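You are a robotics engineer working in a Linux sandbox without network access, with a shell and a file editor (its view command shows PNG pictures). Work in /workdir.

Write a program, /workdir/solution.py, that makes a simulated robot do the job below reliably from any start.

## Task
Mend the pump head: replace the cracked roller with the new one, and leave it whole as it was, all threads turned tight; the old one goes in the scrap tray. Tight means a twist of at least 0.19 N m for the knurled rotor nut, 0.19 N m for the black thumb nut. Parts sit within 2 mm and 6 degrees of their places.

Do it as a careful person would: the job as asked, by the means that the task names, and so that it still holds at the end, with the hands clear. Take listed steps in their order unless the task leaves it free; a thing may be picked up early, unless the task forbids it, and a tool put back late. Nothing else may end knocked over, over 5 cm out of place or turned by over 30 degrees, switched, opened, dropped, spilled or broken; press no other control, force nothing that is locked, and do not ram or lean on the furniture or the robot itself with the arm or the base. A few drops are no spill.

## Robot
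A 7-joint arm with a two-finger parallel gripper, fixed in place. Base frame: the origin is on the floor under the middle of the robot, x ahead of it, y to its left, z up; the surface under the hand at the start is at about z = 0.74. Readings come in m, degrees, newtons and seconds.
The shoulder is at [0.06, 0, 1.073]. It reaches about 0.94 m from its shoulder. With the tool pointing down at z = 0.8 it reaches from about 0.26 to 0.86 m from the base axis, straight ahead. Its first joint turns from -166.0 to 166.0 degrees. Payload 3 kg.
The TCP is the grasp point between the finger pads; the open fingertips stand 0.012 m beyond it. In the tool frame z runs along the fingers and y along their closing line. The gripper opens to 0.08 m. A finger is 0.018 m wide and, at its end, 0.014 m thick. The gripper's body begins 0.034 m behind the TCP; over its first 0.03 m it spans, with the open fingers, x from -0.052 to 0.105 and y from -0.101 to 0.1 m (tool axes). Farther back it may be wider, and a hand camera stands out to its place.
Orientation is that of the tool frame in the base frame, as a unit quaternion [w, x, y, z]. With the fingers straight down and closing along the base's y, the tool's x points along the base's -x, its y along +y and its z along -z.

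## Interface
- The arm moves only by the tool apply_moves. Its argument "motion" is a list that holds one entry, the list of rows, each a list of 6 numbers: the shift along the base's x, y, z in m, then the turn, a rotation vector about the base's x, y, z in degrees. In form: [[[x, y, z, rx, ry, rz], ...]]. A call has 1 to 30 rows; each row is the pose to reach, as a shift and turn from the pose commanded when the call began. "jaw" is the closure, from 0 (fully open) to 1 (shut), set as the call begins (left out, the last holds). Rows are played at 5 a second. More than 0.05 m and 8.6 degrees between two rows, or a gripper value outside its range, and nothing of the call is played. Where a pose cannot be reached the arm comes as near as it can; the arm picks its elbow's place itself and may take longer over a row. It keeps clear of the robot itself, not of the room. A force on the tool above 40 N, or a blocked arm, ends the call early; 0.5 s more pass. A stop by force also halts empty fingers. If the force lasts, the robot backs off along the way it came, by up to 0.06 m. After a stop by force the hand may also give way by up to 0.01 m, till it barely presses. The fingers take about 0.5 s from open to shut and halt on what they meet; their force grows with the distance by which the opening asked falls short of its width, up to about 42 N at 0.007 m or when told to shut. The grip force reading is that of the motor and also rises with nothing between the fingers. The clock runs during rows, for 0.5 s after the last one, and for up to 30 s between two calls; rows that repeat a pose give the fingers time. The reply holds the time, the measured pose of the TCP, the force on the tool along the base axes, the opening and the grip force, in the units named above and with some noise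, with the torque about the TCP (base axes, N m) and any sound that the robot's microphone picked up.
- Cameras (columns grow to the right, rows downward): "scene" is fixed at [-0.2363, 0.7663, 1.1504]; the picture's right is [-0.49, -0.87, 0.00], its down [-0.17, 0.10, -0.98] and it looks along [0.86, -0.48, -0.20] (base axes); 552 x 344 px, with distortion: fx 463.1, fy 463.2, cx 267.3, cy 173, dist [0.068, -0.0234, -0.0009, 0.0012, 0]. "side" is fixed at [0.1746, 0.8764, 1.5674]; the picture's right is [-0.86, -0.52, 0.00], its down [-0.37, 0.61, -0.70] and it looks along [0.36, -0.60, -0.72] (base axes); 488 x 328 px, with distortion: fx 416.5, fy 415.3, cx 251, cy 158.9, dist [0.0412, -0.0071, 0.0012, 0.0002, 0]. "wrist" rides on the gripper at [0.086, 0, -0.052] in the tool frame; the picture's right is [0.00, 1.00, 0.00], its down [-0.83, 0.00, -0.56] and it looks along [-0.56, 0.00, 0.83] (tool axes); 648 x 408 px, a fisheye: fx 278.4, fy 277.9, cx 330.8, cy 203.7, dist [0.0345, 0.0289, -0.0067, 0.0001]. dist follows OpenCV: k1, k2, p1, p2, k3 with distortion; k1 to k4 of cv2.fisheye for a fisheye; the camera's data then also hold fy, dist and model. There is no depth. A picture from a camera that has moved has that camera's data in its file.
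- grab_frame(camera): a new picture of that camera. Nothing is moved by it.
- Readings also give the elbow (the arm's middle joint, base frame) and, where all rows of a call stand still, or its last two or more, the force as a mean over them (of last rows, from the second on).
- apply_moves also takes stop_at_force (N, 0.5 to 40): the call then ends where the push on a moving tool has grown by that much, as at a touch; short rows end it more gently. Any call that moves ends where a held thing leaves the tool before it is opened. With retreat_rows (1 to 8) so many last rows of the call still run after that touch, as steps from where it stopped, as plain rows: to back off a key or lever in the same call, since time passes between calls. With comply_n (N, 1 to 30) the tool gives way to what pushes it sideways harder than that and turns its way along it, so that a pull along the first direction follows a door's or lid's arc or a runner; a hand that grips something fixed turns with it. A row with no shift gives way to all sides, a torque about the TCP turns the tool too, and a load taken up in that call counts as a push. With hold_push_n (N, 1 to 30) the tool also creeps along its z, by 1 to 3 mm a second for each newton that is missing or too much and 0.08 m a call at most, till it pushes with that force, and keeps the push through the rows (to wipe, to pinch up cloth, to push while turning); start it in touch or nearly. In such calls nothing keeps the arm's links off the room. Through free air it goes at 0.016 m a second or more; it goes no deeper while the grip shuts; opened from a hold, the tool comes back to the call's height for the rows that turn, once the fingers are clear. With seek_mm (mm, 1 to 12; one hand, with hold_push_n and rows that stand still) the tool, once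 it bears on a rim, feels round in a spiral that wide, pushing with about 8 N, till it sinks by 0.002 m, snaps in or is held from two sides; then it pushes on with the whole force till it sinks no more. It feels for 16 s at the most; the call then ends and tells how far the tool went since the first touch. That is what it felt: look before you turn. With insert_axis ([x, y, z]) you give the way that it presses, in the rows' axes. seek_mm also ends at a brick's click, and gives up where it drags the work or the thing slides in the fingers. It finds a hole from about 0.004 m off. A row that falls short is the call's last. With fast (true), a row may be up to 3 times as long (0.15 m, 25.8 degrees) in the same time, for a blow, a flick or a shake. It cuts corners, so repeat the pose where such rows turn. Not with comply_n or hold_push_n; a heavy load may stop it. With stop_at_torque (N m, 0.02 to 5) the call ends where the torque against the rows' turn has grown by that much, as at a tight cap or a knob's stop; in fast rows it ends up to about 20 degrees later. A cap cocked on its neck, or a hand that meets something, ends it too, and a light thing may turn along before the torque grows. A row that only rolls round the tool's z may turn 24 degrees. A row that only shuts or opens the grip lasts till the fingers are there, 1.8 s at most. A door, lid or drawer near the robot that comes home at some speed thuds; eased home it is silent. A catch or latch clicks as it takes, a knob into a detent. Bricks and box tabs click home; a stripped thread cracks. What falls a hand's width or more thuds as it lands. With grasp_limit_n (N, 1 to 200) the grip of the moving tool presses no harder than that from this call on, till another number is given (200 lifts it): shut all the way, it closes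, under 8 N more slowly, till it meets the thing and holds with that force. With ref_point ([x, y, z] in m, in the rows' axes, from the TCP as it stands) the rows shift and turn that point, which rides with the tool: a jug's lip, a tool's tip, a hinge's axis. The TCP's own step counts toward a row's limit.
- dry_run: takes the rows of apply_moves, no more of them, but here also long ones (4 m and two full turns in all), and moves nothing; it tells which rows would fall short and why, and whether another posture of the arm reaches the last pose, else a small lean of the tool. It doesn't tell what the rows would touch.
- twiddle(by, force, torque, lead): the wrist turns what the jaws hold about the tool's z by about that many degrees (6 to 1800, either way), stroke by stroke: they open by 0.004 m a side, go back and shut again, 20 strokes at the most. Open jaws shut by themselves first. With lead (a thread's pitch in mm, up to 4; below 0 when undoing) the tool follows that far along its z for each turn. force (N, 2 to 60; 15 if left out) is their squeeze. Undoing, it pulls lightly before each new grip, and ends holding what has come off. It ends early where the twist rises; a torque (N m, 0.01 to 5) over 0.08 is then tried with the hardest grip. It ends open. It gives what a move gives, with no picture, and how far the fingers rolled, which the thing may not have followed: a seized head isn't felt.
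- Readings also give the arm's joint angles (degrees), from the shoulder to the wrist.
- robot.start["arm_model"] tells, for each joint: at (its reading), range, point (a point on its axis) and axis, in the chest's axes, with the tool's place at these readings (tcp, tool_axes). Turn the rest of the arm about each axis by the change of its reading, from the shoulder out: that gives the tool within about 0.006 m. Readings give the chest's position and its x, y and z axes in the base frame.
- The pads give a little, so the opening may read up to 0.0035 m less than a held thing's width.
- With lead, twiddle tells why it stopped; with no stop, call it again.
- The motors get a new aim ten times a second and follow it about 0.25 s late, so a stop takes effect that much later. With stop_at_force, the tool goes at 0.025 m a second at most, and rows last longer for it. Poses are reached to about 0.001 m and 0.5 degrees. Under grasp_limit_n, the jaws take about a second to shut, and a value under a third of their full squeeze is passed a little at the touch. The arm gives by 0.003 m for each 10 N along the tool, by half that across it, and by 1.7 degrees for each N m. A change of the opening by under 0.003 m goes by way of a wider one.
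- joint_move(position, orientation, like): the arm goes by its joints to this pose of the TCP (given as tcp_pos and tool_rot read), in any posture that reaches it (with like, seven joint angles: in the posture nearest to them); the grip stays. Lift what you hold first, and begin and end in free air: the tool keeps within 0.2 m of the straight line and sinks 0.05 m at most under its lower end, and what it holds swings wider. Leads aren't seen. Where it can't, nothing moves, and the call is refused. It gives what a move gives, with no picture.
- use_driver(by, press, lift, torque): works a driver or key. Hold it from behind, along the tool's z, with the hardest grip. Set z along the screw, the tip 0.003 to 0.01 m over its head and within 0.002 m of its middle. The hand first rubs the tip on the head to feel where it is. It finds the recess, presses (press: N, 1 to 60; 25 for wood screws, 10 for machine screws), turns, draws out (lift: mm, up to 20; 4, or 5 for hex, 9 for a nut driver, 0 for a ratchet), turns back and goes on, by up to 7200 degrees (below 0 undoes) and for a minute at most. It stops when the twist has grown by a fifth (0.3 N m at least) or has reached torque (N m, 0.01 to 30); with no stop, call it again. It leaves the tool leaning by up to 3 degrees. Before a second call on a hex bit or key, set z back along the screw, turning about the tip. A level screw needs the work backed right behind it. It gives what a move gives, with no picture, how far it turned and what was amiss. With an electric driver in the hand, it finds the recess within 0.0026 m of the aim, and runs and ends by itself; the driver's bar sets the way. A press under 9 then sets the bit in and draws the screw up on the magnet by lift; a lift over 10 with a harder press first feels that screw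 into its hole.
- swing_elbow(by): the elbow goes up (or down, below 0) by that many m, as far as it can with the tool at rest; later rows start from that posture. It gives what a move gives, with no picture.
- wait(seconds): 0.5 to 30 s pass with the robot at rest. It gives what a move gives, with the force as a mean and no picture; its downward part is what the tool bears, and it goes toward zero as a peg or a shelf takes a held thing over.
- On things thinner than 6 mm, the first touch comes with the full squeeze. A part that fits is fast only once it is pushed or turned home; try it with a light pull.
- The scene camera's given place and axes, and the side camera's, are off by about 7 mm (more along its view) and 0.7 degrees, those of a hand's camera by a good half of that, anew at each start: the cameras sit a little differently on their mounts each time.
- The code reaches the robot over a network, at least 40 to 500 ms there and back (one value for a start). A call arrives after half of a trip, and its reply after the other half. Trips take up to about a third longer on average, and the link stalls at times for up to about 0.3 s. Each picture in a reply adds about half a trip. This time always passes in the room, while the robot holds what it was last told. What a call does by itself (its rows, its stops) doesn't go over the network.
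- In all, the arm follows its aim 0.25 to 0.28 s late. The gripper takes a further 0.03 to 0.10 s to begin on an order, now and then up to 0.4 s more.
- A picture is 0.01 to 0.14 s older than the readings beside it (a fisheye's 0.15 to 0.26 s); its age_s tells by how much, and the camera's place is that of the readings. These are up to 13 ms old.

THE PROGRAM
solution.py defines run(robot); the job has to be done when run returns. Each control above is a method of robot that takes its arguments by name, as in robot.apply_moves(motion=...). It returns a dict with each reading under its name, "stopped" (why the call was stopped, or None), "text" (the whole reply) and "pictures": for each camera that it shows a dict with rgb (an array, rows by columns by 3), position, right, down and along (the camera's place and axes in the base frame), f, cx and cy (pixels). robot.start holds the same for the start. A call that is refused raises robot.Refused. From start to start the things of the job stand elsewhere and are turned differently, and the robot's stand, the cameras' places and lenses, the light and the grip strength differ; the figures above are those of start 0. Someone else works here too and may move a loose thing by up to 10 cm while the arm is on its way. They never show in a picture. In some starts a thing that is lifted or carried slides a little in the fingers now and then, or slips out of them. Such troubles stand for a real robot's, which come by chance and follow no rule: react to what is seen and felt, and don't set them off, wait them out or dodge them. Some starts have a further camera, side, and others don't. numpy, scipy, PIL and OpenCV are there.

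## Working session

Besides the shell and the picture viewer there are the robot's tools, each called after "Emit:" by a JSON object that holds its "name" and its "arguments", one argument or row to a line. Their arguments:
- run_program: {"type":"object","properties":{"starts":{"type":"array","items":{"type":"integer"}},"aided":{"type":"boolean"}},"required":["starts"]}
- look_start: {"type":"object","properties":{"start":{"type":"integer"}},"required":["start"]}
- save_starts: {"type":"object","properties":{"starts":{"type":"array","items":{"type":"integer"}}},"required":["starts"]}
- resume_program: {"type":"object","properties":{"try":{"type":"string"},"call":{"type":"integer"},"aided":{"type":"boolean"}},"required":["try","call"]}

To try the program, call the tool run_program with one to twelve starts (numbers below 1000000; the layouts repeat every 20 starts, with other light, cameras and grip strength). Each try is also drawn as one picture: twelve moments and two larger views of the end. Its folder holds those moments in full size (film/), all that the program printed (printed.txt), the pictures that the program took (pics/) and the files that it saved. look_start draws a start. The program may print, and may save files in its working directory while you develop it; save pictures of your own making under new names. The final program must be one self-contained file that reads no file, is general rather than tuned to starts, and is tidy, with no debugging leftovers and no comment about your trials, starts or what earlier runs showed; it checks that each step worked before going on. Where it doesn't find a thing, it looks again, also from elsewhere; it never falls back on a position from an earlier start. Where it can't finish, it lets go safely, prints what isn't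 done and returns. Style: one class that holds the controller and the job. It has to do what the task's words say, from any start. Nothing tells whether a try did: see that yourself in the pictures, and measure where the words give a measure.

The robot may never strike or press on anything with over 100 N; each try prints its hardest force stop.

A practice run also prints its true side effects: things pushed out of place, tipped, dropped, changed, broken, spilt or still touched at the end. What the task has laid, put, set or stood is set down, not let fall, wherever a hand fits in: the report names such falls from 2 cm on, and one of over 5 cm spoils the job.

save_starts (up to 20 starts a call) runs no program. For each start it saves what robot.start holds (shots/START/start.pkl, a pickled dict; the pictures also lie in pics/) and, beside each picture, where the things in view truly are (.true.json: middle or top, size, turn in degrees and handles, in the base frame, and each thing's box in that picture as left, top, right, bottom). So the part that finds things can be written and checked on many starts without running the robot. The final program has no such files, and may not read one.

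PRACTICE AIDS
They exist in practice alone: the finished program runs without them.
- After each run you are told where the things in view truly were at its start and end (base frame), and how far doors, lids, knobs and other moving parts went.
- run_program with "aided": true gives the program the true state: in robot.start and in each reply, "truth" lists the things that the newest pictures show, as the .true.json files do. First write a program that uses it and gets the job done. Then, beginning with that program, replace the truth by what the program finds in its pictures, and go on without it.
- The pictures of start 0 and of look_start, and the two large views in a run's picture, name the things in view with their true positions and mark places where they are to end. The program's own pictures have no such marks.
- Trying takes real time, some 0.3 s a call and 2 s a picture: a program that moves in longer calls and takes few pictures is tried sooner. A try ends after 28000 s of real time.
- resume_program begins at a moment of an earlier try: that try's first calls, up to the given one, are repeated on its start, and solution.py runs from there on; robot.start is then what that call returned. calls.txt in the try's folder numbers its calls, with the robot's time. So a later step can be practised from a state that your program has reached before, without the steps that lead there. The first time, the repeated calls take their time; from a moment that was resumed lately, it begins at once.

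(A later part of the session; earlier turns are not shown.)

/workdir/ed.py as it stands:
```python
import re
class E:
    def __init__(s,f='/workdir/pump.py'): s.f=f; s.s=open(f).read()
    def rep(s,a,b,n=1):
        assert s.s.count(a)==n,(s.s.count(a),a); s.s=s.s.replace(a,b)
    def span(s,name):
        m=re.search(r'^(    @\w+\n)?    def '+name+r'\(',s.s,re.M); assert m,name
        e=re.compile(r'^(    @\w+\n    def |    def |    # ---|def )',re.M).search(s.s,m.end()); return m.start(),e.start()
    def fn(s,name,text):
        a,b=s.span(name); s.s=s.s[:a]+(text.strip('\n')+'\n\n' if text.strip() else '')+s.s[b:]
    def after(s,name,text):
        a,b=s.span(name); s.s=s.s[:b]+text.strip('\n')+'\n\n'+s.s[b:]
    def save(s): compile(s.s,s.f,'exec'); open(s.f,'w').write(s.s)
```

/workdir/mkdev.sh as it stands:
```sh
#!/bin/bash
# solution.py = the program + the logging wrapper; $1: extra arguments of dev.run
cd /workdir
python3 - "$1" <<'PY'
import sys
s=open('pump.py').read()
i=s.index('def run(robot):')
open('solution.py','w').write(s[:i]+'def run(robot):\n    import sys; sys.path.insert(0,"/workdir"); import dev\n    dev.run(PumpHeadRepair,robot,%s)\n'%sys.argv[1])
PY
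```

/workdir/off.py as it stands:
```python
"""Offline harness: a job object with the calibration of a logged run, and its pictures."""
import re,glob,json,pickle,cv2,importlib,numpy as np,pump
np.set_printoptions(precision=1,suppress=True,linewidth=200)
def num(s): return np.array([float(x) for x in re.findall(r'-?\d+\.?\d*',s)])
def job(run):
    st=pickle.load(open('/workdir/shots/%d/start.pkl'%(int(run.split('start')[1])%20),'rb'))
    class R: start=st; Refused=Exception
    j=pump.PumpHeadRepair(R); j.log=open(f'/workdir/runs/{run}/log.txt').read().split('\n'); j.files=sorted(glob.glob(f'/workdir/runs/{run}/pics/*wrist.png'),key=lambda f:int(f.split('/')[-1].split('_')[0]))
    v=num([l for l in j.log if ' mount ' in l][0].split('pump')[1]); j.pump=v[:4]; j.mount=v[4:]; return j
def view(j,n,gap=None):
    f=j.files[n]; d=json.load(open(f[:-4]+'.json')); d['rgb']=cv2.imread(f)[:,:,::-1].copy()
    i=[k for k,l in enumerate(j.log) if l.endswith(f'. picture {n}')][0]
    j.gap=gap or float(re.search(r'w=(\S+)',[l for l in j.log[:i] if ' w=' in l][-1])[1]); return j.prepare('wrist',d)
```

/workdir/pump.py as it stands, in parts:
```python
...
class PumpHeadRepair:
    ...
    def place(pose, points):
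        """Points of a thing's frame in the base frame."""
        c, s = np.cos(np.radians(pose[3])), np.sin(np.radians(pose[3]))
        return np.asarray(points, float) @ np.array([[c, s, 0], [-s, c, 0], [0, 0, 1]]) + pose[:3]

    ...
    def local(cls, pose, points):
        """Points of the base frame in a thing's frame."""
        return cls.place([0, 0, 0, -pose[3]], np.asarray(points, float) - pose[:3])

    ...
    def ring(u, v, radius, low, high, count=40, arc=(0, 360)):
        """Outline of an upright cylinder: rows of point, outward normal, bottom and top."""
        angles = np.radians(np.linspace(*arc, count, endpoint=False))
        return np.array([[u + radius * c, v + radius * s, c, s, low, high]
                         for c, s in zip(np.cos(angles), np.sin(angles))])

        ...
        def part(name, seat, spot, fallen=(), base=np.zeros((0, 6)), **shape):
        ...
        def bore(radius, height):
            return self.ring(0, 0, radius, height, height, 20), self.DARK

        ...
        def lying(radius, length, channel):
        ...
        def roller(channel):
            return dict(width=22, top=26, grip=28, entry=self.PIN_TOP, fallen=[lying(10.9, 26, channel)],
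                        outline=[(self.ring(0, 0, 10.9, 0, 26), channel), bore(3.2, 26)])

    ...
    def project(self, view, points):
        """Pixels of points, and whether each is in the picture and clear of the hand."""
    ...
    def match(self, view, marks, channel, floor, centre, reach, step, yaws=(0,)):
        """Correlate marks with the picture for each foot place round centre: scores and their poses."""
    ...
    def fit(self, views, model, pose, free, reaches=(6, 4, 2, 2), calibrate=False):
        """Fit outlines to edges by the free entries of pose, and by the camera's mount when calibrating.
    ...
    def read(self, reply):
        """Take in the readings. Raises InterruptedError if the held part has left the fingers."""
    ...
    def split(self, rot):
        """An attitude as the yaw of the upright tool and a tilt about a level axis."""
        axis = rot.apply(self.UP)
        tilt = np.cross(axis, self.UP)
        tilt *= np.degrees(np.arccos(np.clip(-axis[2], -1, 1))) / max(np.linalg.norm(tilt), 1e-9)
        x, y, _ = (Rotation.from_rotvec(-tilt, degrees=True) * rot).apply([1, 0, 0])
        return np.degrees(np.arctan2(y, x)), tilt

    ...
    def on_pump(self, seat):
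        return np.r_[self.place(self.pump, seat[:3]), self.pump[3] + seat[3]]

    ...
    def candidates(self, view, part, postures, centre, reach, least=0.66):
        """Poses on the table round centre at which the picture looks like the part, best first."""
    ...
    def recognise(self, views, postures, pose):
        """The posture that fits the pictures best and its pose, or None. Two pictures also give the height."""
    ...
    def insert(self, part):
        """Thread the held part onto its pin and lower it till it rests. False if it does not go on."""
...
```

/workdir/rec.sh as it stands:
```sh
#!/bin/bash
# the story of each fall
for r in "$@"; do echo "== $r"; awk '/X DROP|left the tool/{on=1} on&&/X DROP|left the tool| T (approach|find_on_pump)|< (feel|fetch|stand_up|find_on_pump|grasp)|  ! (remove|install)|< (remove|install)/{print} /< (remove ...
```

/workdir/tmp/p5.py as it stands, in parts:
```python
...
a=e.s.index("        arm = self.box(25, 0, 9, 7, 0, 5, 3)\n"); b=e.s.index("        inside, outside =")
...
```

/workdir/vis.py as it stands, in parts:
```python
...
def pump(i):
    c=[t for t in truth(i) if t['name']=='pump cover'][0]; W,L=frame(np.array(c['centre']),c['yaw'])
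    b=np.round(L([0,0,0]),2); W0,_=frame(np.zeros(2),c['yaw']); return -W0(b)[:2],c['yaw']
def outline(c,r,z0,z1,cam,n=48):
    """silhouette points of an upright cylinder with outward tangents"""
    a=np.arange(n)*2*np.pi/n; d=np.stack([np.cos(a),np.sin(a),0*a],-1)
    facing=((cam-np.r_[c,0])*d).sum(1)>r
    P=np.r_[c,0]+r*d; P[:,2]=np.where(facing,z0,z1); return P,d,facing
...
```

View /workdir/runs/033_start164/film.png

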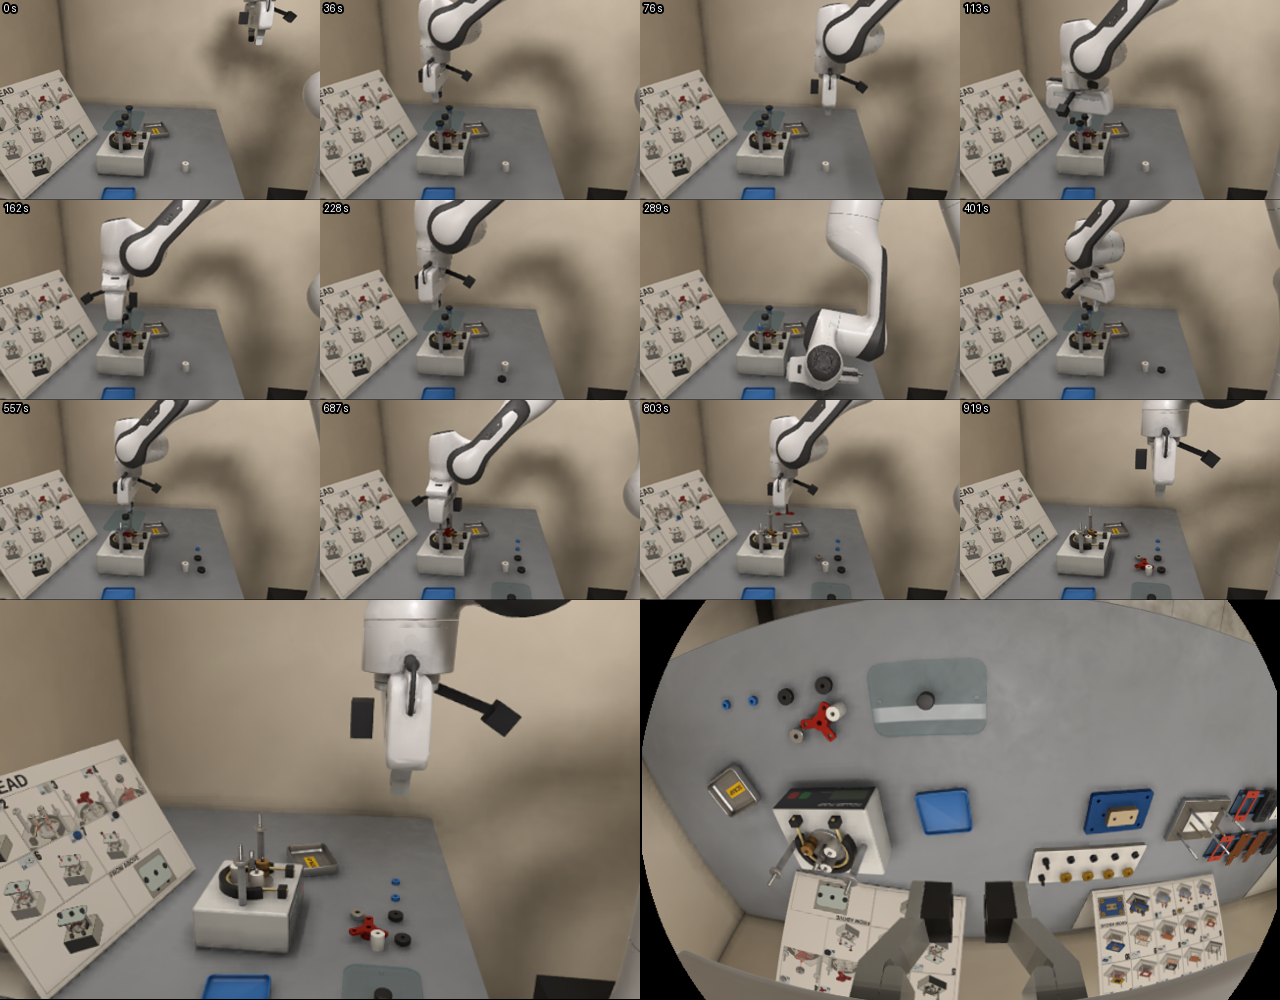

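```bash
cd /workdir && cat tmp/e15.py; python3 tmp/e15.py 2>&1 | cut -c1-170 | tail -70
```

```text
import glob,re,numpy as np
rows=[]; nst=0; nsl=0
for f in sorted(glob.glob('/workdir/runs/0[123]*/log.txt')):
    L=open(f).read().split('\n')
    if not any('> survey' in l for l in L): continue
    nst+=1; got=False; tg=0; drop=-99
    for i,l in enumerate(L):
        if not l.split() or not l.split()[0].isdigit(): continue
        if '< grasp' in l and 'True' in l or '< unscrew' in l: tg=float(l.split()[1])
        if 'X DROP' in l: drop=i
        m=re.search(r"! (\w+) InterruptedError\('the (.*?) slipped",l)
        if m and 'InterruptedError' not in L[i-1] and i-drop>4:
            p=[x for x in L[:i] if ' j7=' in x][-1]
            pos=re.search(r'\[([^\]]*)\] j7',p)[1]
            step=[x for x in L[:i] if re.search(r'> (remove|install)',x)][-1].split('>')[1].split()[0]
            land=next((x for x in L[i:] if re.search(r'T (approach|find_on_pump)|< feel .* = -?\d|! (remove|install)',x)),'')
            land=re.sub(r' +',' ',' '.join(land.split()[2:])); land=re.sub(r'err \[.*?\]|cpu.*','',land)
            print(f.split('/')[-2][:3],f.split('/')[-2][9:],step[:3],m[2][:9].ljust(9),m[1][:8].ljust(8),f"{float(l.split()[1])-tg:4.1f}s",re.sub(' +',' ',pos).ljust(22),land[:70]); got=True
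    nsl+=got
print(nst,nsl)
013 25 rem thumb nut put_down 14.8s  34.6 -245.5 32.4      T approach thumb nut  yaw err -118.0 tilt 0
013 37 rem cracked r find_tra  9.1s 273.2 -53.5 214.1      ! remove RuntimeError('the cracked roller was not found')
023 102 rem thumb nut put_down 14.4s  -34.4 -241.7 26.2     T approach thumb nut thumb nut [ -34.9 -240.5 0. ]  tilt 0
023 102 rem spacer    take_off  3.2s -67.6 0.6 193.         < feel spacer = 0.92 
023 102 ins rotor nut carry     3.1s  -44.8 -171.5 151.9    T approach rotor nut inverted [ -81.5 -180.7 0. ]  tilt 180
023 102 ins rotor nut carry     2.2s  262.5 -202.6 64.9     T approach rotor nut inverted [ 291.6 -209.2 0. ]  tilt 180
023 102 ins rotor nut stand_up  1.7s  292. -205.8 30.5      T approach rotor nut inverted [ 287.8 -209.4 0. ]  tilt 180
023 105 ins cover     carry     2.4s -186.6 -213.4 136.6    T approach cover cover [-136.4 -164.5 0. ]  tilt 0
023 108 rem rotor pla carry     8.3s  40.1 -172.7 152.5     T approach rotor plate rotor plate [ -36.9 -146. 0. ]  tilt 180
023 117 rem rotor nut put_down 14.1s  -44.9 -176.8 78.6     T approach rotor nut rotor nut [ -45.9 -175.9 0. ]  tilt 0
023 117 ins cover     carry     1.7s -369.7 -216.5 65.4     T approach cover cover [-366.2 -215.3 0. ]  tilt 0
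023 117 ins thumb nut carry     2.0s  -35.4 -244.3 95.7     T approach thumb nut thumb nut [ -34.6 -249.9 0. ]  tilt 0
025 129 ins new rolle put_down 14.4s  123.5 -175.4 60.7     T approach new roller new roller [ 121.9 -174.7 0. ]  tilt 0
025 129 ins rotor pla carry     6.7s  74.6 -150.6 193.5     < feel rotor plate = 4.40 
025 129 ins rotor pla carry     3.2s  72.2 -160.8 168.4     < feel rotor plate = 4.50 
028 131 rem thumb nut carry     9.7s  35.1 -243.1 62.5      T approach thumb nut thumb nut [ 39.8 -241.2 0. ]  tilt 0
028 131 rem thumb nut put_down  5.9s  37.7 -244.4 33.       T approach thumb nut thumb nut [ 28.6 -246.5 0. ]  tilt 0
028 131 ins rotor nut carry     2.2s  -44. -175.9 68.1      T approach rotor nut inverted [ -4.2 -192.7 0. ]  tilt 180
028 131 ins rotor nut carry     2.3s  260. -200.5 66.2      T approach rotor nut inverted [ 300. -200.7 0. ]  tilt 180
028 134 rem spacer    carry     6.9s  149.1 -181.4 92.6     T approach spacer spacer [ 125.4 -125. 0. ]  tilt 0
028 135 ins rotor pla carry     1.6s  39.1 -172. 68.8       T approach rotor plate rotor plate [ 39.4 -170. 0. ]  tilt 0
028 135 ins rotor nut carry     1.7s  -45.5 -174.9 68.5     T approach rotor nut rotor nut [ -46.5 -173.3 0. ]  tilt 0
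028 137 rem thumb nut carry     6.8s  -44.6 -179. 126.6     T approach thumb nut thumb nut [ -47.4 -130.1 0. ]  tilt 0
028 137 rem thumb nut carry     8.7s  35.2 -244.1 61.1      T approach thumb nut thumb nut [ 36. -234.4 0. ]  tilt 0
028 137 ins thumb nut carry     5.9s  63.3 -43.7 185.1      T approach thumb nut thumb nut [ 57. -94.4 0. ]  tilt 0
028 138 ins spacer    carry     5.4s  3.7 -104.5 154.7      T approach spacer lying [ 39.7 -147.9 0. ]  tilt 90
028 138 ins spacer    carry    94.3s  38.8 -147.8 183.5     T approach spacer spacer [ 152. -118.2 0. ]  tilt 0
028 141 rem rotor nut carry     7.4s  -40.9 -157.4 85.5     T approach rotor nut rotor nut [ -34.6 -139. 0. ]  tilt 0
029 142 ins cover     carry     1.7s -184.4 -215.1 66.7     T approach cover cover [-179.9 -215.2 0. ]  tilt 0
029 144 rem cover     take_off  2.7s  -0.4 0.9 197.1        < feel cover = 0.45 
029 144 rem cover     take_off  1.9s  0.2 0.5 183.          < feel cover = 0.65 
029 145 rem thumb nut carry     7.6s  39. -211.8 69.9       T approach thumb nut thumb nut [ -4.4 -171.4 0. ]  tilt 0
029 148 rem cover     take_off  3.2s  0.4 0.7 196.1         < feel cover = 0.39 
029 148 rem cover     carry     6.2s  -90.9 -104.8 201.9    T approach cover cover [ -97. -165.8 0. ]  tilt 0
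029 148 rem rotor pla take_off  3.1s  -0.4 -0.2 154.5       < feel rotor plate = 0.49 
029 148 rem rotor pla carry     7.2s  32.6 -149.6 100.6     T approach rotor plate rotor plate [ 39. -124.7 0. ]  tilt 0
029 148 ins new rolle carry     5.1s  41.4 -179.7 94.1      T approach new roller new roller [ 41.2 -176. 0. ]  tilt 0
029 148 ins rotor nut carry     2.2s  -45.4 -176.2 67.9     T approach rotor nut inverted [ -73.7 -193.5 0. ]  tilt 180
029 149 rem thumb nut put_down 10.8s  -35.3 -241.5 42.6     T approach thumb nut thumb nut [ -35.7 -242. 0. ]  tilt 0
029 149 rem spacer    carry     7.9s  175.9 -245.7 60.1     T approach spacer spacer [ 154.3 -195.8 0. ]  tilt 0
029 159 rem thumb nut put_down 11.1s  35.1 -242.8 36.4      T approach thumb nut thumb nut [ 36.3 -241.9 0. ]  tilt 0
029 159 rem cover     carry     2.8s  -41. -144.3 141.7     T approach cover cover [ -35.4 -144. 0. ]  tilt 0
029 160 rem cover     take_off  2.9s  0.3 0.2 197.2         < feel cover = 0.75 
030 145 rem thumb nut carry     9.3s  -36.2 -245.5 61.4     T approach thumb nut thumb nut [ -38.6 -218.9 0. ]  tilt 0
030 145 rem rotor nut free_spo 16.5s  -44.2 -175.9 187.4    T approach rotor nut rotor nut [ -43.2 -175.3 0. ]  tilt 0
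030 159 ins rotor nut carry     4.9s  -24.5 -102.2 148.8    T approach rotor nut rotor nut [ -30.5 -133.8 0. ]  tilt 0
032 155 ins spacer    carry     4.4s  115.7 -108.4 150.1    T approach spacer lying [ 172. -171.6 0. ]  tilt 90
033 150 rem rotor nut carry     4.7s  -8.9 -34.4 160.8      T approach rotor nut rotor nut [ 42. -100.9 0. ]  tilt 0
033 162 rem thumb nut carry     8.3s  34.7 -246. 61.9       T approach thumb nut thumb nut [ 33.9 -246.2 0. ]  tilt 0
033 162 ins cover     carry     1.7s -185.7 -212.7 67.3     T approach cover cover [-184.8 -213.7 0. ]  tilt 0
033 166 rem thumb nut carry     8.5s  36. -244.4 62.6       T approach thumb nut thumb nut [ 37.3 -243.9 0. ]  tilt 0
116 26
```

```bash
cd /workdir && for r in 033_start150 033_start166 033_start165; do ./rec.sh runs/$r | tail -22; done; for r in 033_start164 033_start150 033_start166; do echo $r; awk '/> remove rotor plate|> install rotor plate|> find_on_pump|> find_by_pump|X DROP/{print; n=3} /\. picture/{if(n>0){printf "%s ", $NF; n--}}' runs/$r/log.txt | cut -c1-120 | tail -14; done
```

```text
226 < find_on_pump spacer = None
246 T approach spacer spacer [ -26.8 -177.7 0. ] err [ 0.7 0.4 -0.8] tilt 0
254 < remove spacer = None
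374 . apply 21 [ -8.9 -34.4 160.8] j7=-114 F=[-0.4 1. -0.8] Mz=-0.02 w=0.0 r 10: the held thing left the tool; the commanded pose 
384 < feel rotor nut = None
393 < find_on_pump rotor nut = None
407 T approach rotor nut rotor nut [ 42. -100.9 0. ] err [ 1.3 1.3 -0.8] tilt 0
434 T approach rotor nut rotor nut [ 23.9 -177. 0. ] err [ 0.5 0.5 -0.8] tilt 0
442 < remove rotor nut = None
469 X DROP rotor plate [ 18. -33.2 195.7]
480 < feel rotor plate = None
489 T find_on_pump rotor plate [ 16.5 -40.5 77. ] err [ 2.2 -6.1 -13.8] tilt 18
497 < fetch rotor plate = False
508 T find_on_pump rotor plate [ 15. -40.5 77. ] err [ 1.1 -6. -12.8] tilt 18
515 < fetch rotor plate = False
525 T find_on_pump rotor plate [ 15. -40.5 77. ] err [ 1.1 -6. -12.8] tilt 18
533 < fetch rotor plate = False
544 T find_on_pump rotor plate [ 13.5 -42. 77. ] err [ 0. -6. -12.8] tilt 17
551 < fetch rotor plate = False
561 T find_on_pump rotor plate [ 13.5 -42. 77. ] err [ 0. -7. -12.8] tilt 17
568 < fetch rotor plate = False
629 ! remove RuntimeError('the rotor plate is lost or lies where the fingers cannot get at it')
== runs/033_start166
176 . apply 2 [ 36. -244.4 62.6] j7=-32 F=[0.1 0.3 0.2] Mz=0.01 w=0.0 r 2: the held thing left the tool; the commanded pose is now
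185 < feel thumb nut = None
194 < find_on_pump thumb nut = None
202 T approach thumb nut thumb nut [ 37.3 -243.9 0. ] err [ 0.9 -0.3 -0.8] tilt 0
210 < remove thumb nut = None
381 X DROP rotor plate [ 1.6 -6.2 179.6]
392 < feel rotor plate = None
401 T find_on_pump rotor plate [ -7.5 -43.5 77. ] err [ 6.9 -0.2 -6.8] tilt 168
408 < fetch rotor plate = False
418 T find_on_pump rotor plate [ -7.5 -43.5 77. ] err [ 5.9 -0.2 -6.8] tilt 168
426 < fetch rotor plate = False
437 T find_on_pump rotor plate [ -6. -46.5 80. ] err [ 7.8 -3.4 -1.8] tilt 176
444 < fetch rotor plate = False
454 T find_on_pump rotor plate [ -6. -46.5 77. ] err [ 7.8 -3.4 -4.8] tilt 176
461 < fetch rotor plate = False
471 T find_on_pump rotor plate [ -6. -46.5 77. ] err [ 7.8 -3.4 -4.8] tilt 176
478 < fetch rotor plate = False
539 ! remove RuntimeError('the rotor plate is lost or lies where the fingers cannot get at it')
792 < feel rotor plate = 0.75
792 < install rotor plate = None
817 X DROP rotor nut [ -32.6 -122.6 150.8]
830 < feel rotor nut = None
839 < find_on_pump rotor nut = None
850 T approach rotor nut rotor nut [ -33.6 -120.2 0. ] err [-0.2 -0. -0.8] tilt 0
867 T approach rotor nut rotor nut [ -44. -172.7 0. ] err [ 0.4 0. -0.8] tilt 0
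929 < feel rotor nut = 0.85
929 < install rotor nut = None
953 X DROP cover [ -99.8 -115.4 199.6]
964 < feel cover = None
972 T approach cover cover [ -88.2 -134.5 0. ] err [ 0.9 0.3 -0.8] tilt 0
998 < feel cover = 0.65
998 < install cover = None
1059 X DROP spacer [ 86.7 -221. 62.8]
1071 < feel spacer = None
1080 < find_on_pump spacer = None
1088 T approach spacer lying [ 86.9 -230.9 0. ] err [0.4 0.5 2.2] tilt 90
1098 < stand_up spacer = None
1110 T approach spacer spacer [ 86.9 -229.7 0. ] err [ 0.3 1.4 -0.8] tilt 0
1131 < feel spacer = 0.75
1131 < install spacer = None
033_start164
 109  194.6     X DROP thumb nut [ -42.  -202.8   84.5]
23  120  212.9    > find_on_pump thumb nut
24 25 26  395  763.8  > remove rotor plate
59 60 61  419  803.9     X DROP rotor plate [ 35.8 -56.7 183.6]
64  430  823.8    > find_on_pump rotor plate
65 66 67  463  868.8    > find_by_pump rotor plate
76 77 78 
033_start150
 203  323.4     X DROP spacer [ -1.1 -95.5 164.4]
33  217  341.9    > find_on_pump spacer
34 35 36  384  614.6    > find_on_pump rotor nut
58 59 60  446  723.8  > remove rotor plate
69 70 71  469  756.2     X DROP rotor plate [ 18.  -33.2 195.7]
74  480  773.5    > find_on_pump rotor plate
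75 76 77  497  804.3    > find_on_pump rotor plate
79 80 81  515  836.4    > find_on_pump rotor plate
83 84 85  533  868.6    > find_on_pump rotor plate
87 88 89  551  901.4    > find_on_pump rotor plate
91 92 93  596  965.2    > find_by_pump rotor plate
103 104 105 
033_start166
 185  330.7    > find_on_pump thumb nut
29 30 31  358  637.8  > remove rotor plate
55 56 57  381  675.4     X DROP rotor plate [  1.6  -6.2 179.6]
60  392  694.0    > find_on_pump rotor plate
61 62 63  408  722.9    > find_on_pump rotor plate
65 66 67  426  757.1    > find_on_pump rotor plate
69 70 71  444  792.4    > find_on_pump rotor plate
73 74 75  461  822.4    > find_on_pump rotor plate
77 78 79  503  885.8    > find_by_pump rotor plate
89 90 91 
```

```bash
cd /workdir && awk '$1>=489 && $1<=516' runs/033_start150/log.txt | grep -vE "picture|wait" | cut -c1-150 | head -40; awk '$1>=401 && $1<=445' runs/033_start166/log.txt | grep -E "stance|stop_at|fetch|jaw" | cut -c1-150 | head -24
python3 - <<'P'
import off,cv2,numpy as np
ims=[]
for run,n in (('033_start150',75),('033_start166',61),('033_start164',76)):
    j=off.job(run); v=off.view(j,n); c=j.project(v,j.place(j.pump,np.array([[0,-45,80.]] if '164' not in run else [[0,-170,0.]])))[0][0].astype(int)
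    im=v['rgb'][max(c[1]-70,0):max(c[1]-70,0)+140,c[0]-70:c[0]+70].astype(np.uint8); ims.append(cv2.resize(im,(420,420),interpolation=cv2.INTER_CUBIC))
cv2.imwrite('tmp/a.png',np.hstack(ims)[:,:,::-1])
P
```

```text
 489  782.6     < recognise = None cpu 0.3
 489  782.6    < find_on_pump rotor plate = [561.2 367.9 816.2] cpu 0.9
 489  782.6    T find_on_pump rotor plate  [ 16.5 -40.5  77. ] err [  2.2  -6.1 -13.8] tilt 18
 489  782.6    > fetch rotor plate [561.2 367.9 816.2] arr ()
 489  782.6     < stance rotor plate = (404.81, 0) cpu 0.1
 489  782.6     > free_spot rotor plate
 490  786.4      . apply 11  [ 131.1 -227.5  214.2] j7=-26 F=[-0.4  0.3 -0.2] Mz=-0.01 w=12.3   
 492  787.5     < free_spot rotor plate = [619.6  82.7 739.2 314.8] cpu 0.1
 493  792.6     . apply 21 {'jaw': np.float64(0.54)} [ 25.3 -56.7 212.7] j7=-172 F=[ 0.1 -0.2 -0.3] Mz=0.01 w=37.2   
 494  794.0     . apply 4 {'jaw': np.float64(0.54)} [ 15.6 -40.7 215.6] j7=-185 F=[ 0.8  0.2 -0.8] Mz=0.04 w=37.2   
 495  800.7     . apply 30 {'stop_at_force': 3} [ 15.5 -40.1 126.4] j7=-184 F=[1.  0.2 0.1] Mz=0.0 w=37.2   
 496  803.4     . apply 17 {'stop_at_force': 3} [ 16.  -41.  107.1] j7=-184 F=[-1.4 -0.6  1.4] Mz=0.0 w=37.2 r 10: TOUCH  
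 497  804.3     . apply 2  [ 15.9 -41.  107.3] j7=-184 F=[0.1 0.8 0.5] Mz=-0.01 w=36.9   
 497  804.3    < fetch rotor plate = False cpu 0.2
 497  804.3    > find_on_pump rotor plate
 497  804.3     > track_pump
 498  806.1      . apply 6  [ 14.7 -40.4 215.3] j7=-185 F=[-0.1  0.1  0.4] Mz=0.0 w=37.2   
 499  810.9      . apply 21  [  0.3  -3.4 214.4] j7=-27 F=[0.4 0.1 0.5] Mz=0.03 w=37.2   
 500  812.2      . apply 4  [ -0.7   0.3 215. ] j7=-12 F=[ 0.4 -0.3 -1. ] Mz=-0.01 w=37.2   
 502  813.4     < track_pump = view cpu 0.0
 502  813.4     pump [578.3 408.1 739.2 314.8]
 503  815.0     . apply 4  [ 94.2   0.6 239.1] j7=-20 F=[-0.8  0.6  0.4] Mz=0.04 w=37.2   
 506  818.3     . apply 7  [-95.5   0.7 238.4] j7=-2 F=[ 0.5 -0.2 -0.7] Mz=-0.02 w=37.2   
 508  819.5     < recognise = None cpu 0.3
 508  819.5    < find_on_pump rotor plate = [560.1 369.  816.2] cpu 0.8
 508  819.5    T find_on_pump rotor plate  [ 15.  -40.5  77. ] err [  1.1  -6.  -12.8] tilt 18
 508  819.5    > fetch rotor plate [560.1 369.  816.2] arr ((404.81, 0))
 508  819.5     < stance rotor plate = (614.81, -30) cpu 0.1
 508  819.5     > free_spot rotor plate
 509  823.1      . apply 11  [ 128.3 -226.4  217. ] j7=-24 F=[0.1 0.2 0.1] Mz=-0.01 w=37.2   
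 511  824.3     < free_spot rotor plate = [619.6  82.7 739.2 314.8] cpu 0.1
 512  826.6     . apply 8 {'jaw': np.float64(0.54)} [ 14.5 -38.2 213.4] j7=-82 F=[ 0.2  0.  -0.4] Mz=-0.01 w=37.2   
 513  833.2     . apply 30 {'stop_at_force': 3} [ 15.  -40.  125.7] j7=-97 F=[ 1.1 -0.3  1.1] Mz=0.01 w=37.2   
 514  835.3     . apply 17 {'stop_at_force': 3} [ 15.3 -39.9 114. ] j7=-99 F=[-0.2  0.3 -0.1] Mz=0.02 w=37.2 r 7: TOUCH  
 515  836.4     . apply 2  [ 15.2 -40.1 114.8] j7=-99 F=[-0.7  0.5  0. ] Mz=-0.02 w=37.2   
 515  836.4    < fetch rotor plate = False cpu 0.1
 515  836.4    > find_on_pump rotor plate
 515  836.4     > track_pump
 516  838.1      . apply 6  [ 16.2 -40.1 215.5] j7=-82 F=[-0.1 -0.4  0.1] Mz=-0.02 w=37.2   
 401  704.4    > fetch rotor plate [578.9 347.8 816.2] arr ()
 401  704.4     < stance rotor plate = (569.61, -15) cpu 0.1
 405  712.5     . apply 8 {'jaw': np.float64(0.54)} [ -7.9 -43.3 215.1] j7=4 F=[0.2 0.  0.7] Mz=0.0 w=36.8   
 406  719.2     . apply 30 {'stop_at_force': 3} [ -7.6 -43.4 126.5] j7=3 F=[-0.5  0.1 -0.7] Mz=-0.02 w=36.8   
 407  721.8     . apply 17 {'stop_at_force': 3} [ -8.1 -42.9 108.2] j7=3 F=[0.  0.  0.3] Mz=0.01 w=36.8 r 9: TOUCH  
 408  722.9    < fetch rotor plate = False cpu 0.2
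 418  734.9    > fetch rotor plate [578.9 347.8 816.2] arr ((569.61, -15))
 418  734.9     < stance rotor plate = (389.61, 15) cpu 0.1
 422  745.5     . apply 21 {'jaw': np.float64(0.54)} [ -6.5 -43.8 214.2] j7=-171 F=[-0.2 -0.6  0.7] Mz=-0.04 w=36.8   
 423  746.7     . apply 2 {'jaw': np.float64(0.54)} [ -6.6 -44.  214.3] j7=-171 F=[ 0.4  0.4 -0. ] Mz=0.0 w=36.8   
 424  753.4     . apply 30 {'stop_at_force': 3} [ -7.8 -43.7 125.9] j7=-170 F=[0.6 0.8 0.5] Mz=0.0 w=36.8   
 425  756.0     . apply 17 {'stop_at_force': 3} [ -7.6 -43.4 107.9] j7=-169 F=[ 0.   0.1 -0.1] Mz=-0.04 w=36.8 r 9: TOUCH  
 426  757.1    < fetch rotor plate = False cpu 0.2
 437  773.5    > fetch rotor plate [577.8 344.6 819.2] arr ((569.61, -15), (389.61, 15))
 437  773.5     < stance rotor plate = (599.61, -15) cpu 0.1
 441  781.6     . apply 8 {'jaw': np.float64(0.54)} [ -6.4 -45.9 215.7] j7=-42 F=[ 0.8  0.5 -0.5] Mz=-0.03 w=36.8   
 442  788.5     . apply 30 {'stop_at_force': 3} [ -5.9 -46.7 126.9] j7=-48 F=[-0.7 -0.2  0. ] Mz=0.01 w=36.8   
 443  791.3     . apply 16 {'stop_at_force': 3} [ -5.9 -46.4 104.8] j7=-51 F=[ 1.5 -1.   1.4] Mz=0.04 w=36.8 r 10: TOUCH  
 444  792.4    < fetch rotor plate = False cpu 0.2
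```

View /workdir/tmp/a.png

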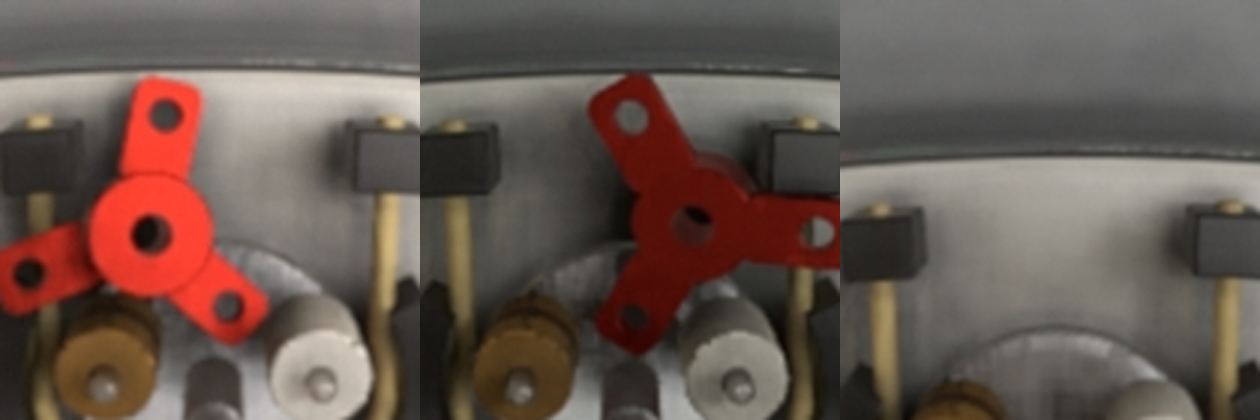

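```bash
cd /workdir && awk '$1>=439 && $1<=463' runs/033_start164/log.txt | grep -E "picture|wait" | cut -c1-90 | head -20; grep -m12 -n "picture" runs/033_start164/log.txt | tail -1; awk '/> survey/,/< survey/' runs/033_start164/log.txt | grep -E "picture|find_leaflet|find_tray" | cut -c1-60 | tr '\n' ';' | sed 's/  */ /g'
python3 - <<'P'
import off,cv2,numpy as np
j=off.job('033_start164'); p=j.plate; ims=[]
for n in range(68,76):
    v=off.view(j,n)
    c=j.candidates(v,p,p.postures,j.on_pump([0,-170,0,0]),120,least=0.3)
    sc=[j.match(v,q.marks,p.channel,p.floor,j.on_pump([0,-170,0,0]),120,3,j.pump[3]+np.arange(0,120,5))[0].max() for q in p.postures]
    print(n,np.round(sc,2).tolist(),[j.local(j.pump,x[:3]).round() for x in c[:3]])
    if c and len(ims)<3:
        q=j.project(v,c[0][None,:3])[0][0].astype(int)
        im=np.pad(v['rgb'],((70,70),(70,70),(0,0)))[q[1]:q[1]+140,q[0]:q[0]+140].astype(np.uint8); ims.append(cv2.resize(im,(420,420),interpolation=cv2.INTER_CUBIC))
cv2.imwrite('tmp/a.png',np.hstack(ims)[:,:,::-1])
P
```

```text
 439  834.8     . picture 67
 441  839.3      . wait  {'seconds': 0.6} [ 36.  -55.8 214.1] j7=-25 F=[ 0.1 -0.1 -0.1] Mz
 442  839.3      . picture 68
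 444  842.4      . wait  {'seconds': 0.6} [ 36.  -55.8 214.1] j7=-25 F=[ 0.  -0.2  0.1] Mz
 445  842.4      . picture 69
 447  846.7      . wait  {'seconds': 0.6} [   0.5 -243.   327.7] j7=-42 F=[-0.2 -0.1 -0.1]
 448  846.7      . picture 70
 450  851.2      . wait  {'seconds': 0.6} [ 198.9 -219.   329.8] j7=-52 F=[ 0.1 -0.1 -0. ]
 451  851.2      . picture 71
 453  855.7      . wait  {'seconds': 0.6} [179.4 -19.  331.7] j7=-34 F=[-0.2 -0.1  0. ] Mz
 454  855.7      . picture 72
 456  860.1      . wait  {'seconds': 0.6} [ -0.7 -19.7 330.6] j7=-22 F=[-0.1 -0.2 -0.2] Mz
 457  860.1      . picture 73
 459  864.4      . wait  {'seconds': 0.6} [-200.1  -18.   330.6] j7=-3 F=[-0.2 -0.2 -0.2] 
 460  864.4      . picture 74
 462  868.8      . wait  {'seconds': 0.6} [-239.7 -220.4  330.1] j7=-11 F=[ 0.2 -0.2 -0.3]
 463  868.8      . picture 75
45:  36   53.4   . picture 12
 3 6.3 . picture 1; 6 10.2 . picture 2; 9 13.8 . picture 3; 12 17.4 . picture 4; 15 21.2 . picture 5; 18 25.7 . picture 6; 21 31.7 . picture 7; 24 36.2 . picture 8; 24 36.2 > find_leaflet; 27 40.3 . picture 9; 27 40.3 < find_leaflet = None cpu 0.4; 30 45.4 . picture 10; 33 49.4 . picture 11; 36 53.4 . picture 12; 39 57.5 . picture 13; 42 61.5 . picture 14; 45 65.6 . picture 15; 45 65.6 > find_tray; 48 71.5 . picture 16; 48 71.5 < find_tray = None cpu 0.1; 51 76.2 . picture 17;68 [0.27, 0.32] [array([-120.,  -50.,    0.])]
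69 [0.27, 0.32] [array([-120.,  -50.,    0.])]
70 [0.95, 0.96] [array([ -18., -197.,    0.]), array([ -48., -191.,    0.]), array([ -12., -167.,    0.])]
71 [0.94, 0.96] [array([ -18., -197.,    0.]), array([ -48., -194.,    0.]), array([ -18., -167.,    0.])]
72 [0.27, 0.3] []
73 [0.22, 0.25] []
74 [0.23, 0.22] []
75 [0.91, 0.96] [array([ -21., -197.,    0.]), array([   9., -200.,    0.]), array([  -3., -170.,    0.])]
```

View /workdir/tmp/a.png

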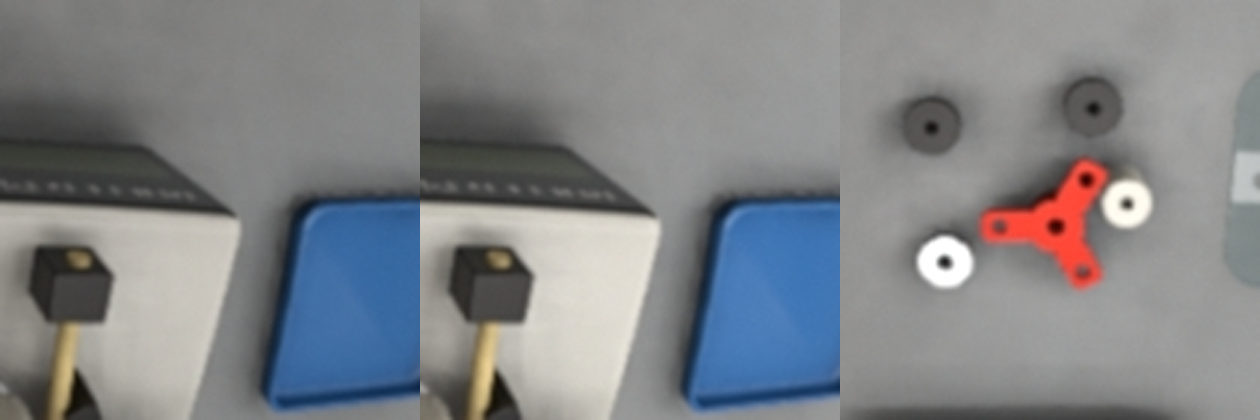

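```bash
cd /workdir && python3 - <<'P'
import off,re,numpy as np
j=off.job('033_start164')
for l in j.log:
    m=re.search(r'< (free_spot .*|recognise) = .*?(\[.*?\])',l)
    if m and int(l.split()[0])<420: print(l.split()[0],l.split('<')[1].split('[')[0],j.local(j.pump,off.num(m[2])[:3]).round())
P
```

```text
51  recognise = (new roller,  [ -32. -200.    0.]
54  free_spot thumb nut =  [ -35. -250.    0.]
135  recognise = (lying,  [ -83. -196.    0.]
144  recognise = (inverted,  [ -86. -189.    0.]
149  recognise = (inverted,  [ -86. -189.    0.]
149  recognise = (inverted,  [ -86. -189.    0.]
173  recognise = (thumb nut,  [ -84. -188.    0.]
178  recognise = (thumb nut,  [ -84. -188.    0.]
178  recognise = (thumb nut,  [ -85. -188.    0.]
190  free_spot thumb nut =  [  36. -244.    0.]
249  free_spot spacer =  [ 107. -244.    0.]
276  free_spot spacer =  [ 174. -249.    0.]
305  free_spot cover =  [-186. -216.    0.]
331  free_spot rotor nut =  [  33. -178.    0.]
398  free_spot rotor plate =  [ 109. -179.    0.]
```

```bash
cd /workdir && cat > tmp/e23.py <<'P'
import sys; sys.path.insert(0,'/workdir')
import off,numpy as np,glob,re
# recognition of the fallen cracked roller with different edge channels
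for f in sorted(glob.glob('/workdir/runs/0[23]*/log.txt')):
    run=f.split('/')[-2]; L=open(f).read().split('\n')
    if not any(' mount ' in l for l in L): continue
    ks=[k for k,l in enumerate(L) if re.search(r'< candidates cracked roller = \(\[',l) and 'recognise' in L[k+1]]
    if not ks: continue
    j=off.job(run); p=j.old_roller
    for k in ks[:4]:
        n=int([l for l in L[:k] if '. picture' in l][-1].split()[-1])
        try: v=off.view(j,n)
        except Exception as e: continue
        g=off.num(L[k].split('= (')[1].split(']')[0])[:4]
        c=j.candidates(v,p,p.postures,g,20)
        if not c: print(run,n,'no candidate now'); continue
        out=[]
        for ch in (j.YELLOW,None,2*j.ORANGE):
            best=[]
            for q in p.postures:
                model=[(q.outline[0][0],ch)]+q.outline[1:]
                best.append(max(j.fit([v],model,c[0]+[0,0,0,t],(0,1,3) if q.lying else (0,1),(5,4,2,2))[1] for t in range(0,180 if q.lying else 1,30)))
            out.append('%.2f/%.2f'%tuple(best))
        T=next((l for l in L[k:k+60] if 'T approach cracked' in l),'')
        print(run,n,j.local(j.pump,c[0][:3]).round(),out,re.sub(' +',' ',T)[30:90])
P
python3 tmp/e23.py
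```

```text
025_start111 91 [169. 146.   0.] ['1.00/0.89', '1.00/0.79', '0.98/0.82']  roller cracked roller [169.7 142.1 0. ] err [-0.2 0.6 -0.3]
025_start114 75 no candidate now
025_start114 79 [ 48. 174.   0.] ['0.47/1.00', '0.58/0.93', '0.42/0.93'] roller lying [ 44.5 174.9 0. ] err [-0.7 -0.2 2.4] tilt 90
025_start114 83 [ 49. 175.   0.] ['0.45/1.00', '0.62/0.96', '0.42/0.93'] roller lying [ 44.4 174.6 0. ] err [-0.9 -0.3 2.4] tilt 90
025_start114 87 [ 47. 175.   0.] ['0.43/0.96', '0.62/0.93', '0.38/0.93']  roller lying [ 44.6 174.8 0. ] err [-0.6 -0.3 2.4] tilt 90
025_start115 63 [ 267. -206.    0.] ['0.33/1.00', '0.40/0.75', '0.33/1.00'] roller lying [ 268.5 -202.4 0. ] err [1.1 0.3 1. ] tilt 90
025_start115 65 [ 267. -202.    0.] ['0.97/0.43', '0.98/0.46', '0.93/0.57'] roller cracked roller [ 266.9 -201.6 0. ] err [ 0.5 1. -1. ]
025_start120 95 [121. -57.   0.] ['0.98/0.61', '0.98/0.54', '0.95/0.61']  roller cracked roller [121.5 -58.2 0. ] err [ 0.7 -0.6 -0. 
025_start120 98 [ 124. -177.    0.] ['1.00/0.50', '1.00/0.50', '0.98/0.50']  roller cracked roller [ 123.2 -176.2 0. ] err [-0.2 0.4 -0.
025_start123 60 [144. -56.   0.] ['0.38/0.93', '0.47/0.93', '0.37/0.75'] roller lying [142.5 -54.6 2.9] err [0.6 0.9 2.8] tilt 90
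025_start123 64 [ 248. -220.    0.] ['0.35/1.00', '0.42/0.75', '0.30/0.96'] roller lying [ 251.6 -213.9 0. ] err [ 1.7 0.2 -0.1] tilt 90
025_start123 66 [ 252. -216.    0.] ['0.90/0.50', '1.00/0.43', '0.95/0.50'] roller cracked roller [ 245.4 -297.9 0. ] err [ 0.7 0.4 -1.1
025_start123 68 [ 244. -300.    0.] ['1.00/0.36', '1.00/0.54', '1.00/0.29'] roller cracked roller [ 245.4 -297.9 0. ] err [ 0.7 0.4 -1.1
025_start129 69 no candidate now
025_start129 73 [248. -50.   0.] ['0.37/1.00', '0.40/0.86', '0.33/1.00'] roller lying [247.7 -46. 0. ] err [0.6 0.1 3.6] tilt 90
025_start129 76 [ 254. -202.    0.] ['0.28/0.82', '0.35/0.86', '0.30/0.82'] roller lying [ 253.5 -201. 0. ] err [0.1 0.4 4.6] tilt 90
025_start129 78 [ 252. -201.    0.] ['0.95/0.43', '0.98/0.54', '0.98/0.43']  roller cracked roller [ 252.7 -199.6 0. ] err [ 0.5 1. -0.4
029_start142 81 [168. -99.   0.] ['0.35/1.00', '0.42/0.85', '0.35/1.00'] roller lying [ 165.4 -104.3 0. ] err [-0.1 0.1 3.7] tilt 90
029_start142 85 [ 275. -252.    0.] ['0.32/0.79', '0.47/0.57', '0.30/0.82'] roller lying [ 274.6 -255.7 0. ] err [0.4 0.6 4.7] tilt 90
029_start142 87 [ 276. -253.    0.] ['0.95/0.46', '0.98/0.43', '0.95/0.46'] roller cracked roller [ 274.8 -254.2 0. ] err [ 0.5 -0.4 -0.
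029_start146 90 [122.  -6.   0.] ['1.00/0.61', '1.00/0.61', '0.97/0.64']  roller cracked roller [121.8 -5.1 0. ] err [ 0. 0.1 -0.7] t
029_start146 93 [ 125. -177.    0.] ['0.93/0.46', '1.00/0.46', '0.93/0.50']  roller cracked roller [ 124.7 -173.7 0. ] err [ 0.6 0. -0.7
030_start150 90 no candidate now
030_start151 90 no candidate now
030_start151 91 no candidate now
030_start151 103 no candidate now
030_start151 105 no candidate now
030_start154 64 [138. -45.   0.] ['0.43/1.00', '0.40/0.93', '0.42/0.96'] 
030_start154 67 [137. -48.   0.] ['0.38/0.93', '0.42/0.93', '0.40/0.93'] 
030_start154 73 [136. -47.   0.] ['0.45/1.00', '0.40/1.00', '0.45/0.96'] 
030_start154 77 [137. -46.   0.] ['0.40/1.00', '0.52/0.93', '0.45/1.00'] 
030_start155 85 no candidate now
030_start155 88 no candidate now
030_start155 101 no candidate now
030_start155 103 no candidate now
032_start151 96 no candidate now
032_start155 81 no candidate now
032_start155 84 no candidate now
032_start155 95 no candidate now
032_start155 97 no candidate now
033_start161 75 [105. -37.   0.] ['0.93/0.54', '0.97/0.64', '0.78/0.50'] roller cracked roller [103.1 -34.5 0. ] err [ 0.4 -0.2 -0.6]
033_start161 78 [104. -38.   0.] ['0.88/0.46', '0.83/0.61', '0.82/0.61'] roller cracked roller [101.8 -34.2 0. ] err [-0.3 0.9 -0.6] 
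033_start161 81 [103. -40.   0.] ['0.90/0.50', '0.88/0.61', '0.90/0.54'] roller cracked roller [103. -34.4 0.7] err [ 0.4 -0.2 0. ] t
033_start161 84 [ 115. -180.    0.] ['0.95/0.43', '1.00/0.43', '0.97/0.50'] roller cracked roller [ 117.1 -173.7 0. ] err [ 1.2 0.8 -0.6
033_start162 71 [165. -34.   0.] ['0.72/0.46', '0.83/0.68', '0.77/0.46'] roller cracked roller [165.6 -36. 0. ] err [-1.1 -0.4 -0.4] 
033_start165 91 [187. -65.   0.] ['0.37/0.71', '0.40/0.86', '0.45/0.82'] 
033_start165 95 [182. -66.   0.] ['0.28/0.61', '0.45/0.79', '0.27/0.64'] 
033_start165 97 [186. -64.   0.] ['0.38/0.61', '0.28/0.75', '0.38/0.64'] 
033_start165 100 [183. -63.   0.] ['0.42/0.61', '0.35/0.61', '0.42/0.61'] 
```

```bash
cd /workdir && python3 - <<'P'
from ed import E
e=E()
e.rep('''        """Whether another part is known to stand at point."""
        return any(np.hypot(*(point[:2] - other.pose[:2])) < 15
                   for other in self.parts if other is not part and other.pose is not None)
''','''        """Whether another part, large enough to be mistaken for this one, is known to stand at point."""
        return any(np.hypot(*(point[:2] - other.pose[:2])) < 15 for other in self.parts
                   if other is not part and other.pose is not None and other.radius > part.radius / 2)
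''')
e.rep('''        def roller(channel):
            return dict(width=22, top=26, grip=28, entry=self.PIN_TOP, fallen=[lying(10.9, 26, channel)],
                        outline=[(self.ring(0, 0, 10.9, 0, 26), channel), bore(3.2, 26)])
''','''        def roller(*channels):
            return dict(width=22, top=26, grip=28, entry=self.PIN_TOP,
                        outline=[(self.ring(0, 0, 10.9, 0, 26), channels[0]), bore(3.2, 26)],
                        fallen=[lying(10.9, 26, channel) for channel in channels])
''')
e.rep('''floor=0.025, **roller(self.YELLOW),
''','''floor=0.025, **roller(self.YELLOW, None),
''')
e.save()
P
awk 'length>120' pump.py; python3 - <<'P'
import off,numpy as np
j=off.job('033_start164'); j.new_roller.pose=j.on_pump([-32,-200,0,0]); v=off.view(j,70)
print([j.local(j.pump,c[:3]) for c in j.candidates(v,j.plate,j.plate.postures,j.pump,480)[:2]])
j=off.job('033_start165')
for n in (91,95,97,100):
    v=off.view(j,n); c=j.candidates(v,j.old_roller,j.old_roller.postures,j.on_pump([185,-65,0,0]),40)
    r=j.recognise([v],j.old_roller.postures,c[0]); print(n,r and (r[0].lying,j.local(j.pump,r[1][:3]),r[1][3]))
P
./mkdev.sh "chance={'thumb nut':0.04,'spacer':0.04,'rotor nut':0.1,'rotor plate':0.2,'new roller':0.2,'cracked roller':0.7,'cover':0.1},seed=5"
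```

```text
[array([ -17.7, -195. ,    0. ]), array([243.1, -83.6,   0. ])]
91 (True, array([187.7, -64.5,   0. ]), np.float64(442.63968652828106))
95 (True, array([185.3, -63.9,   0. ]), np.float64(443.8534862525711))
97 (True, array([185.3, -64.2,   0. ]), np.float64(443.1323691811631))
100 (True, array([185.4, -63.7,   0. ]), np.float64(443.36276560952416))
```

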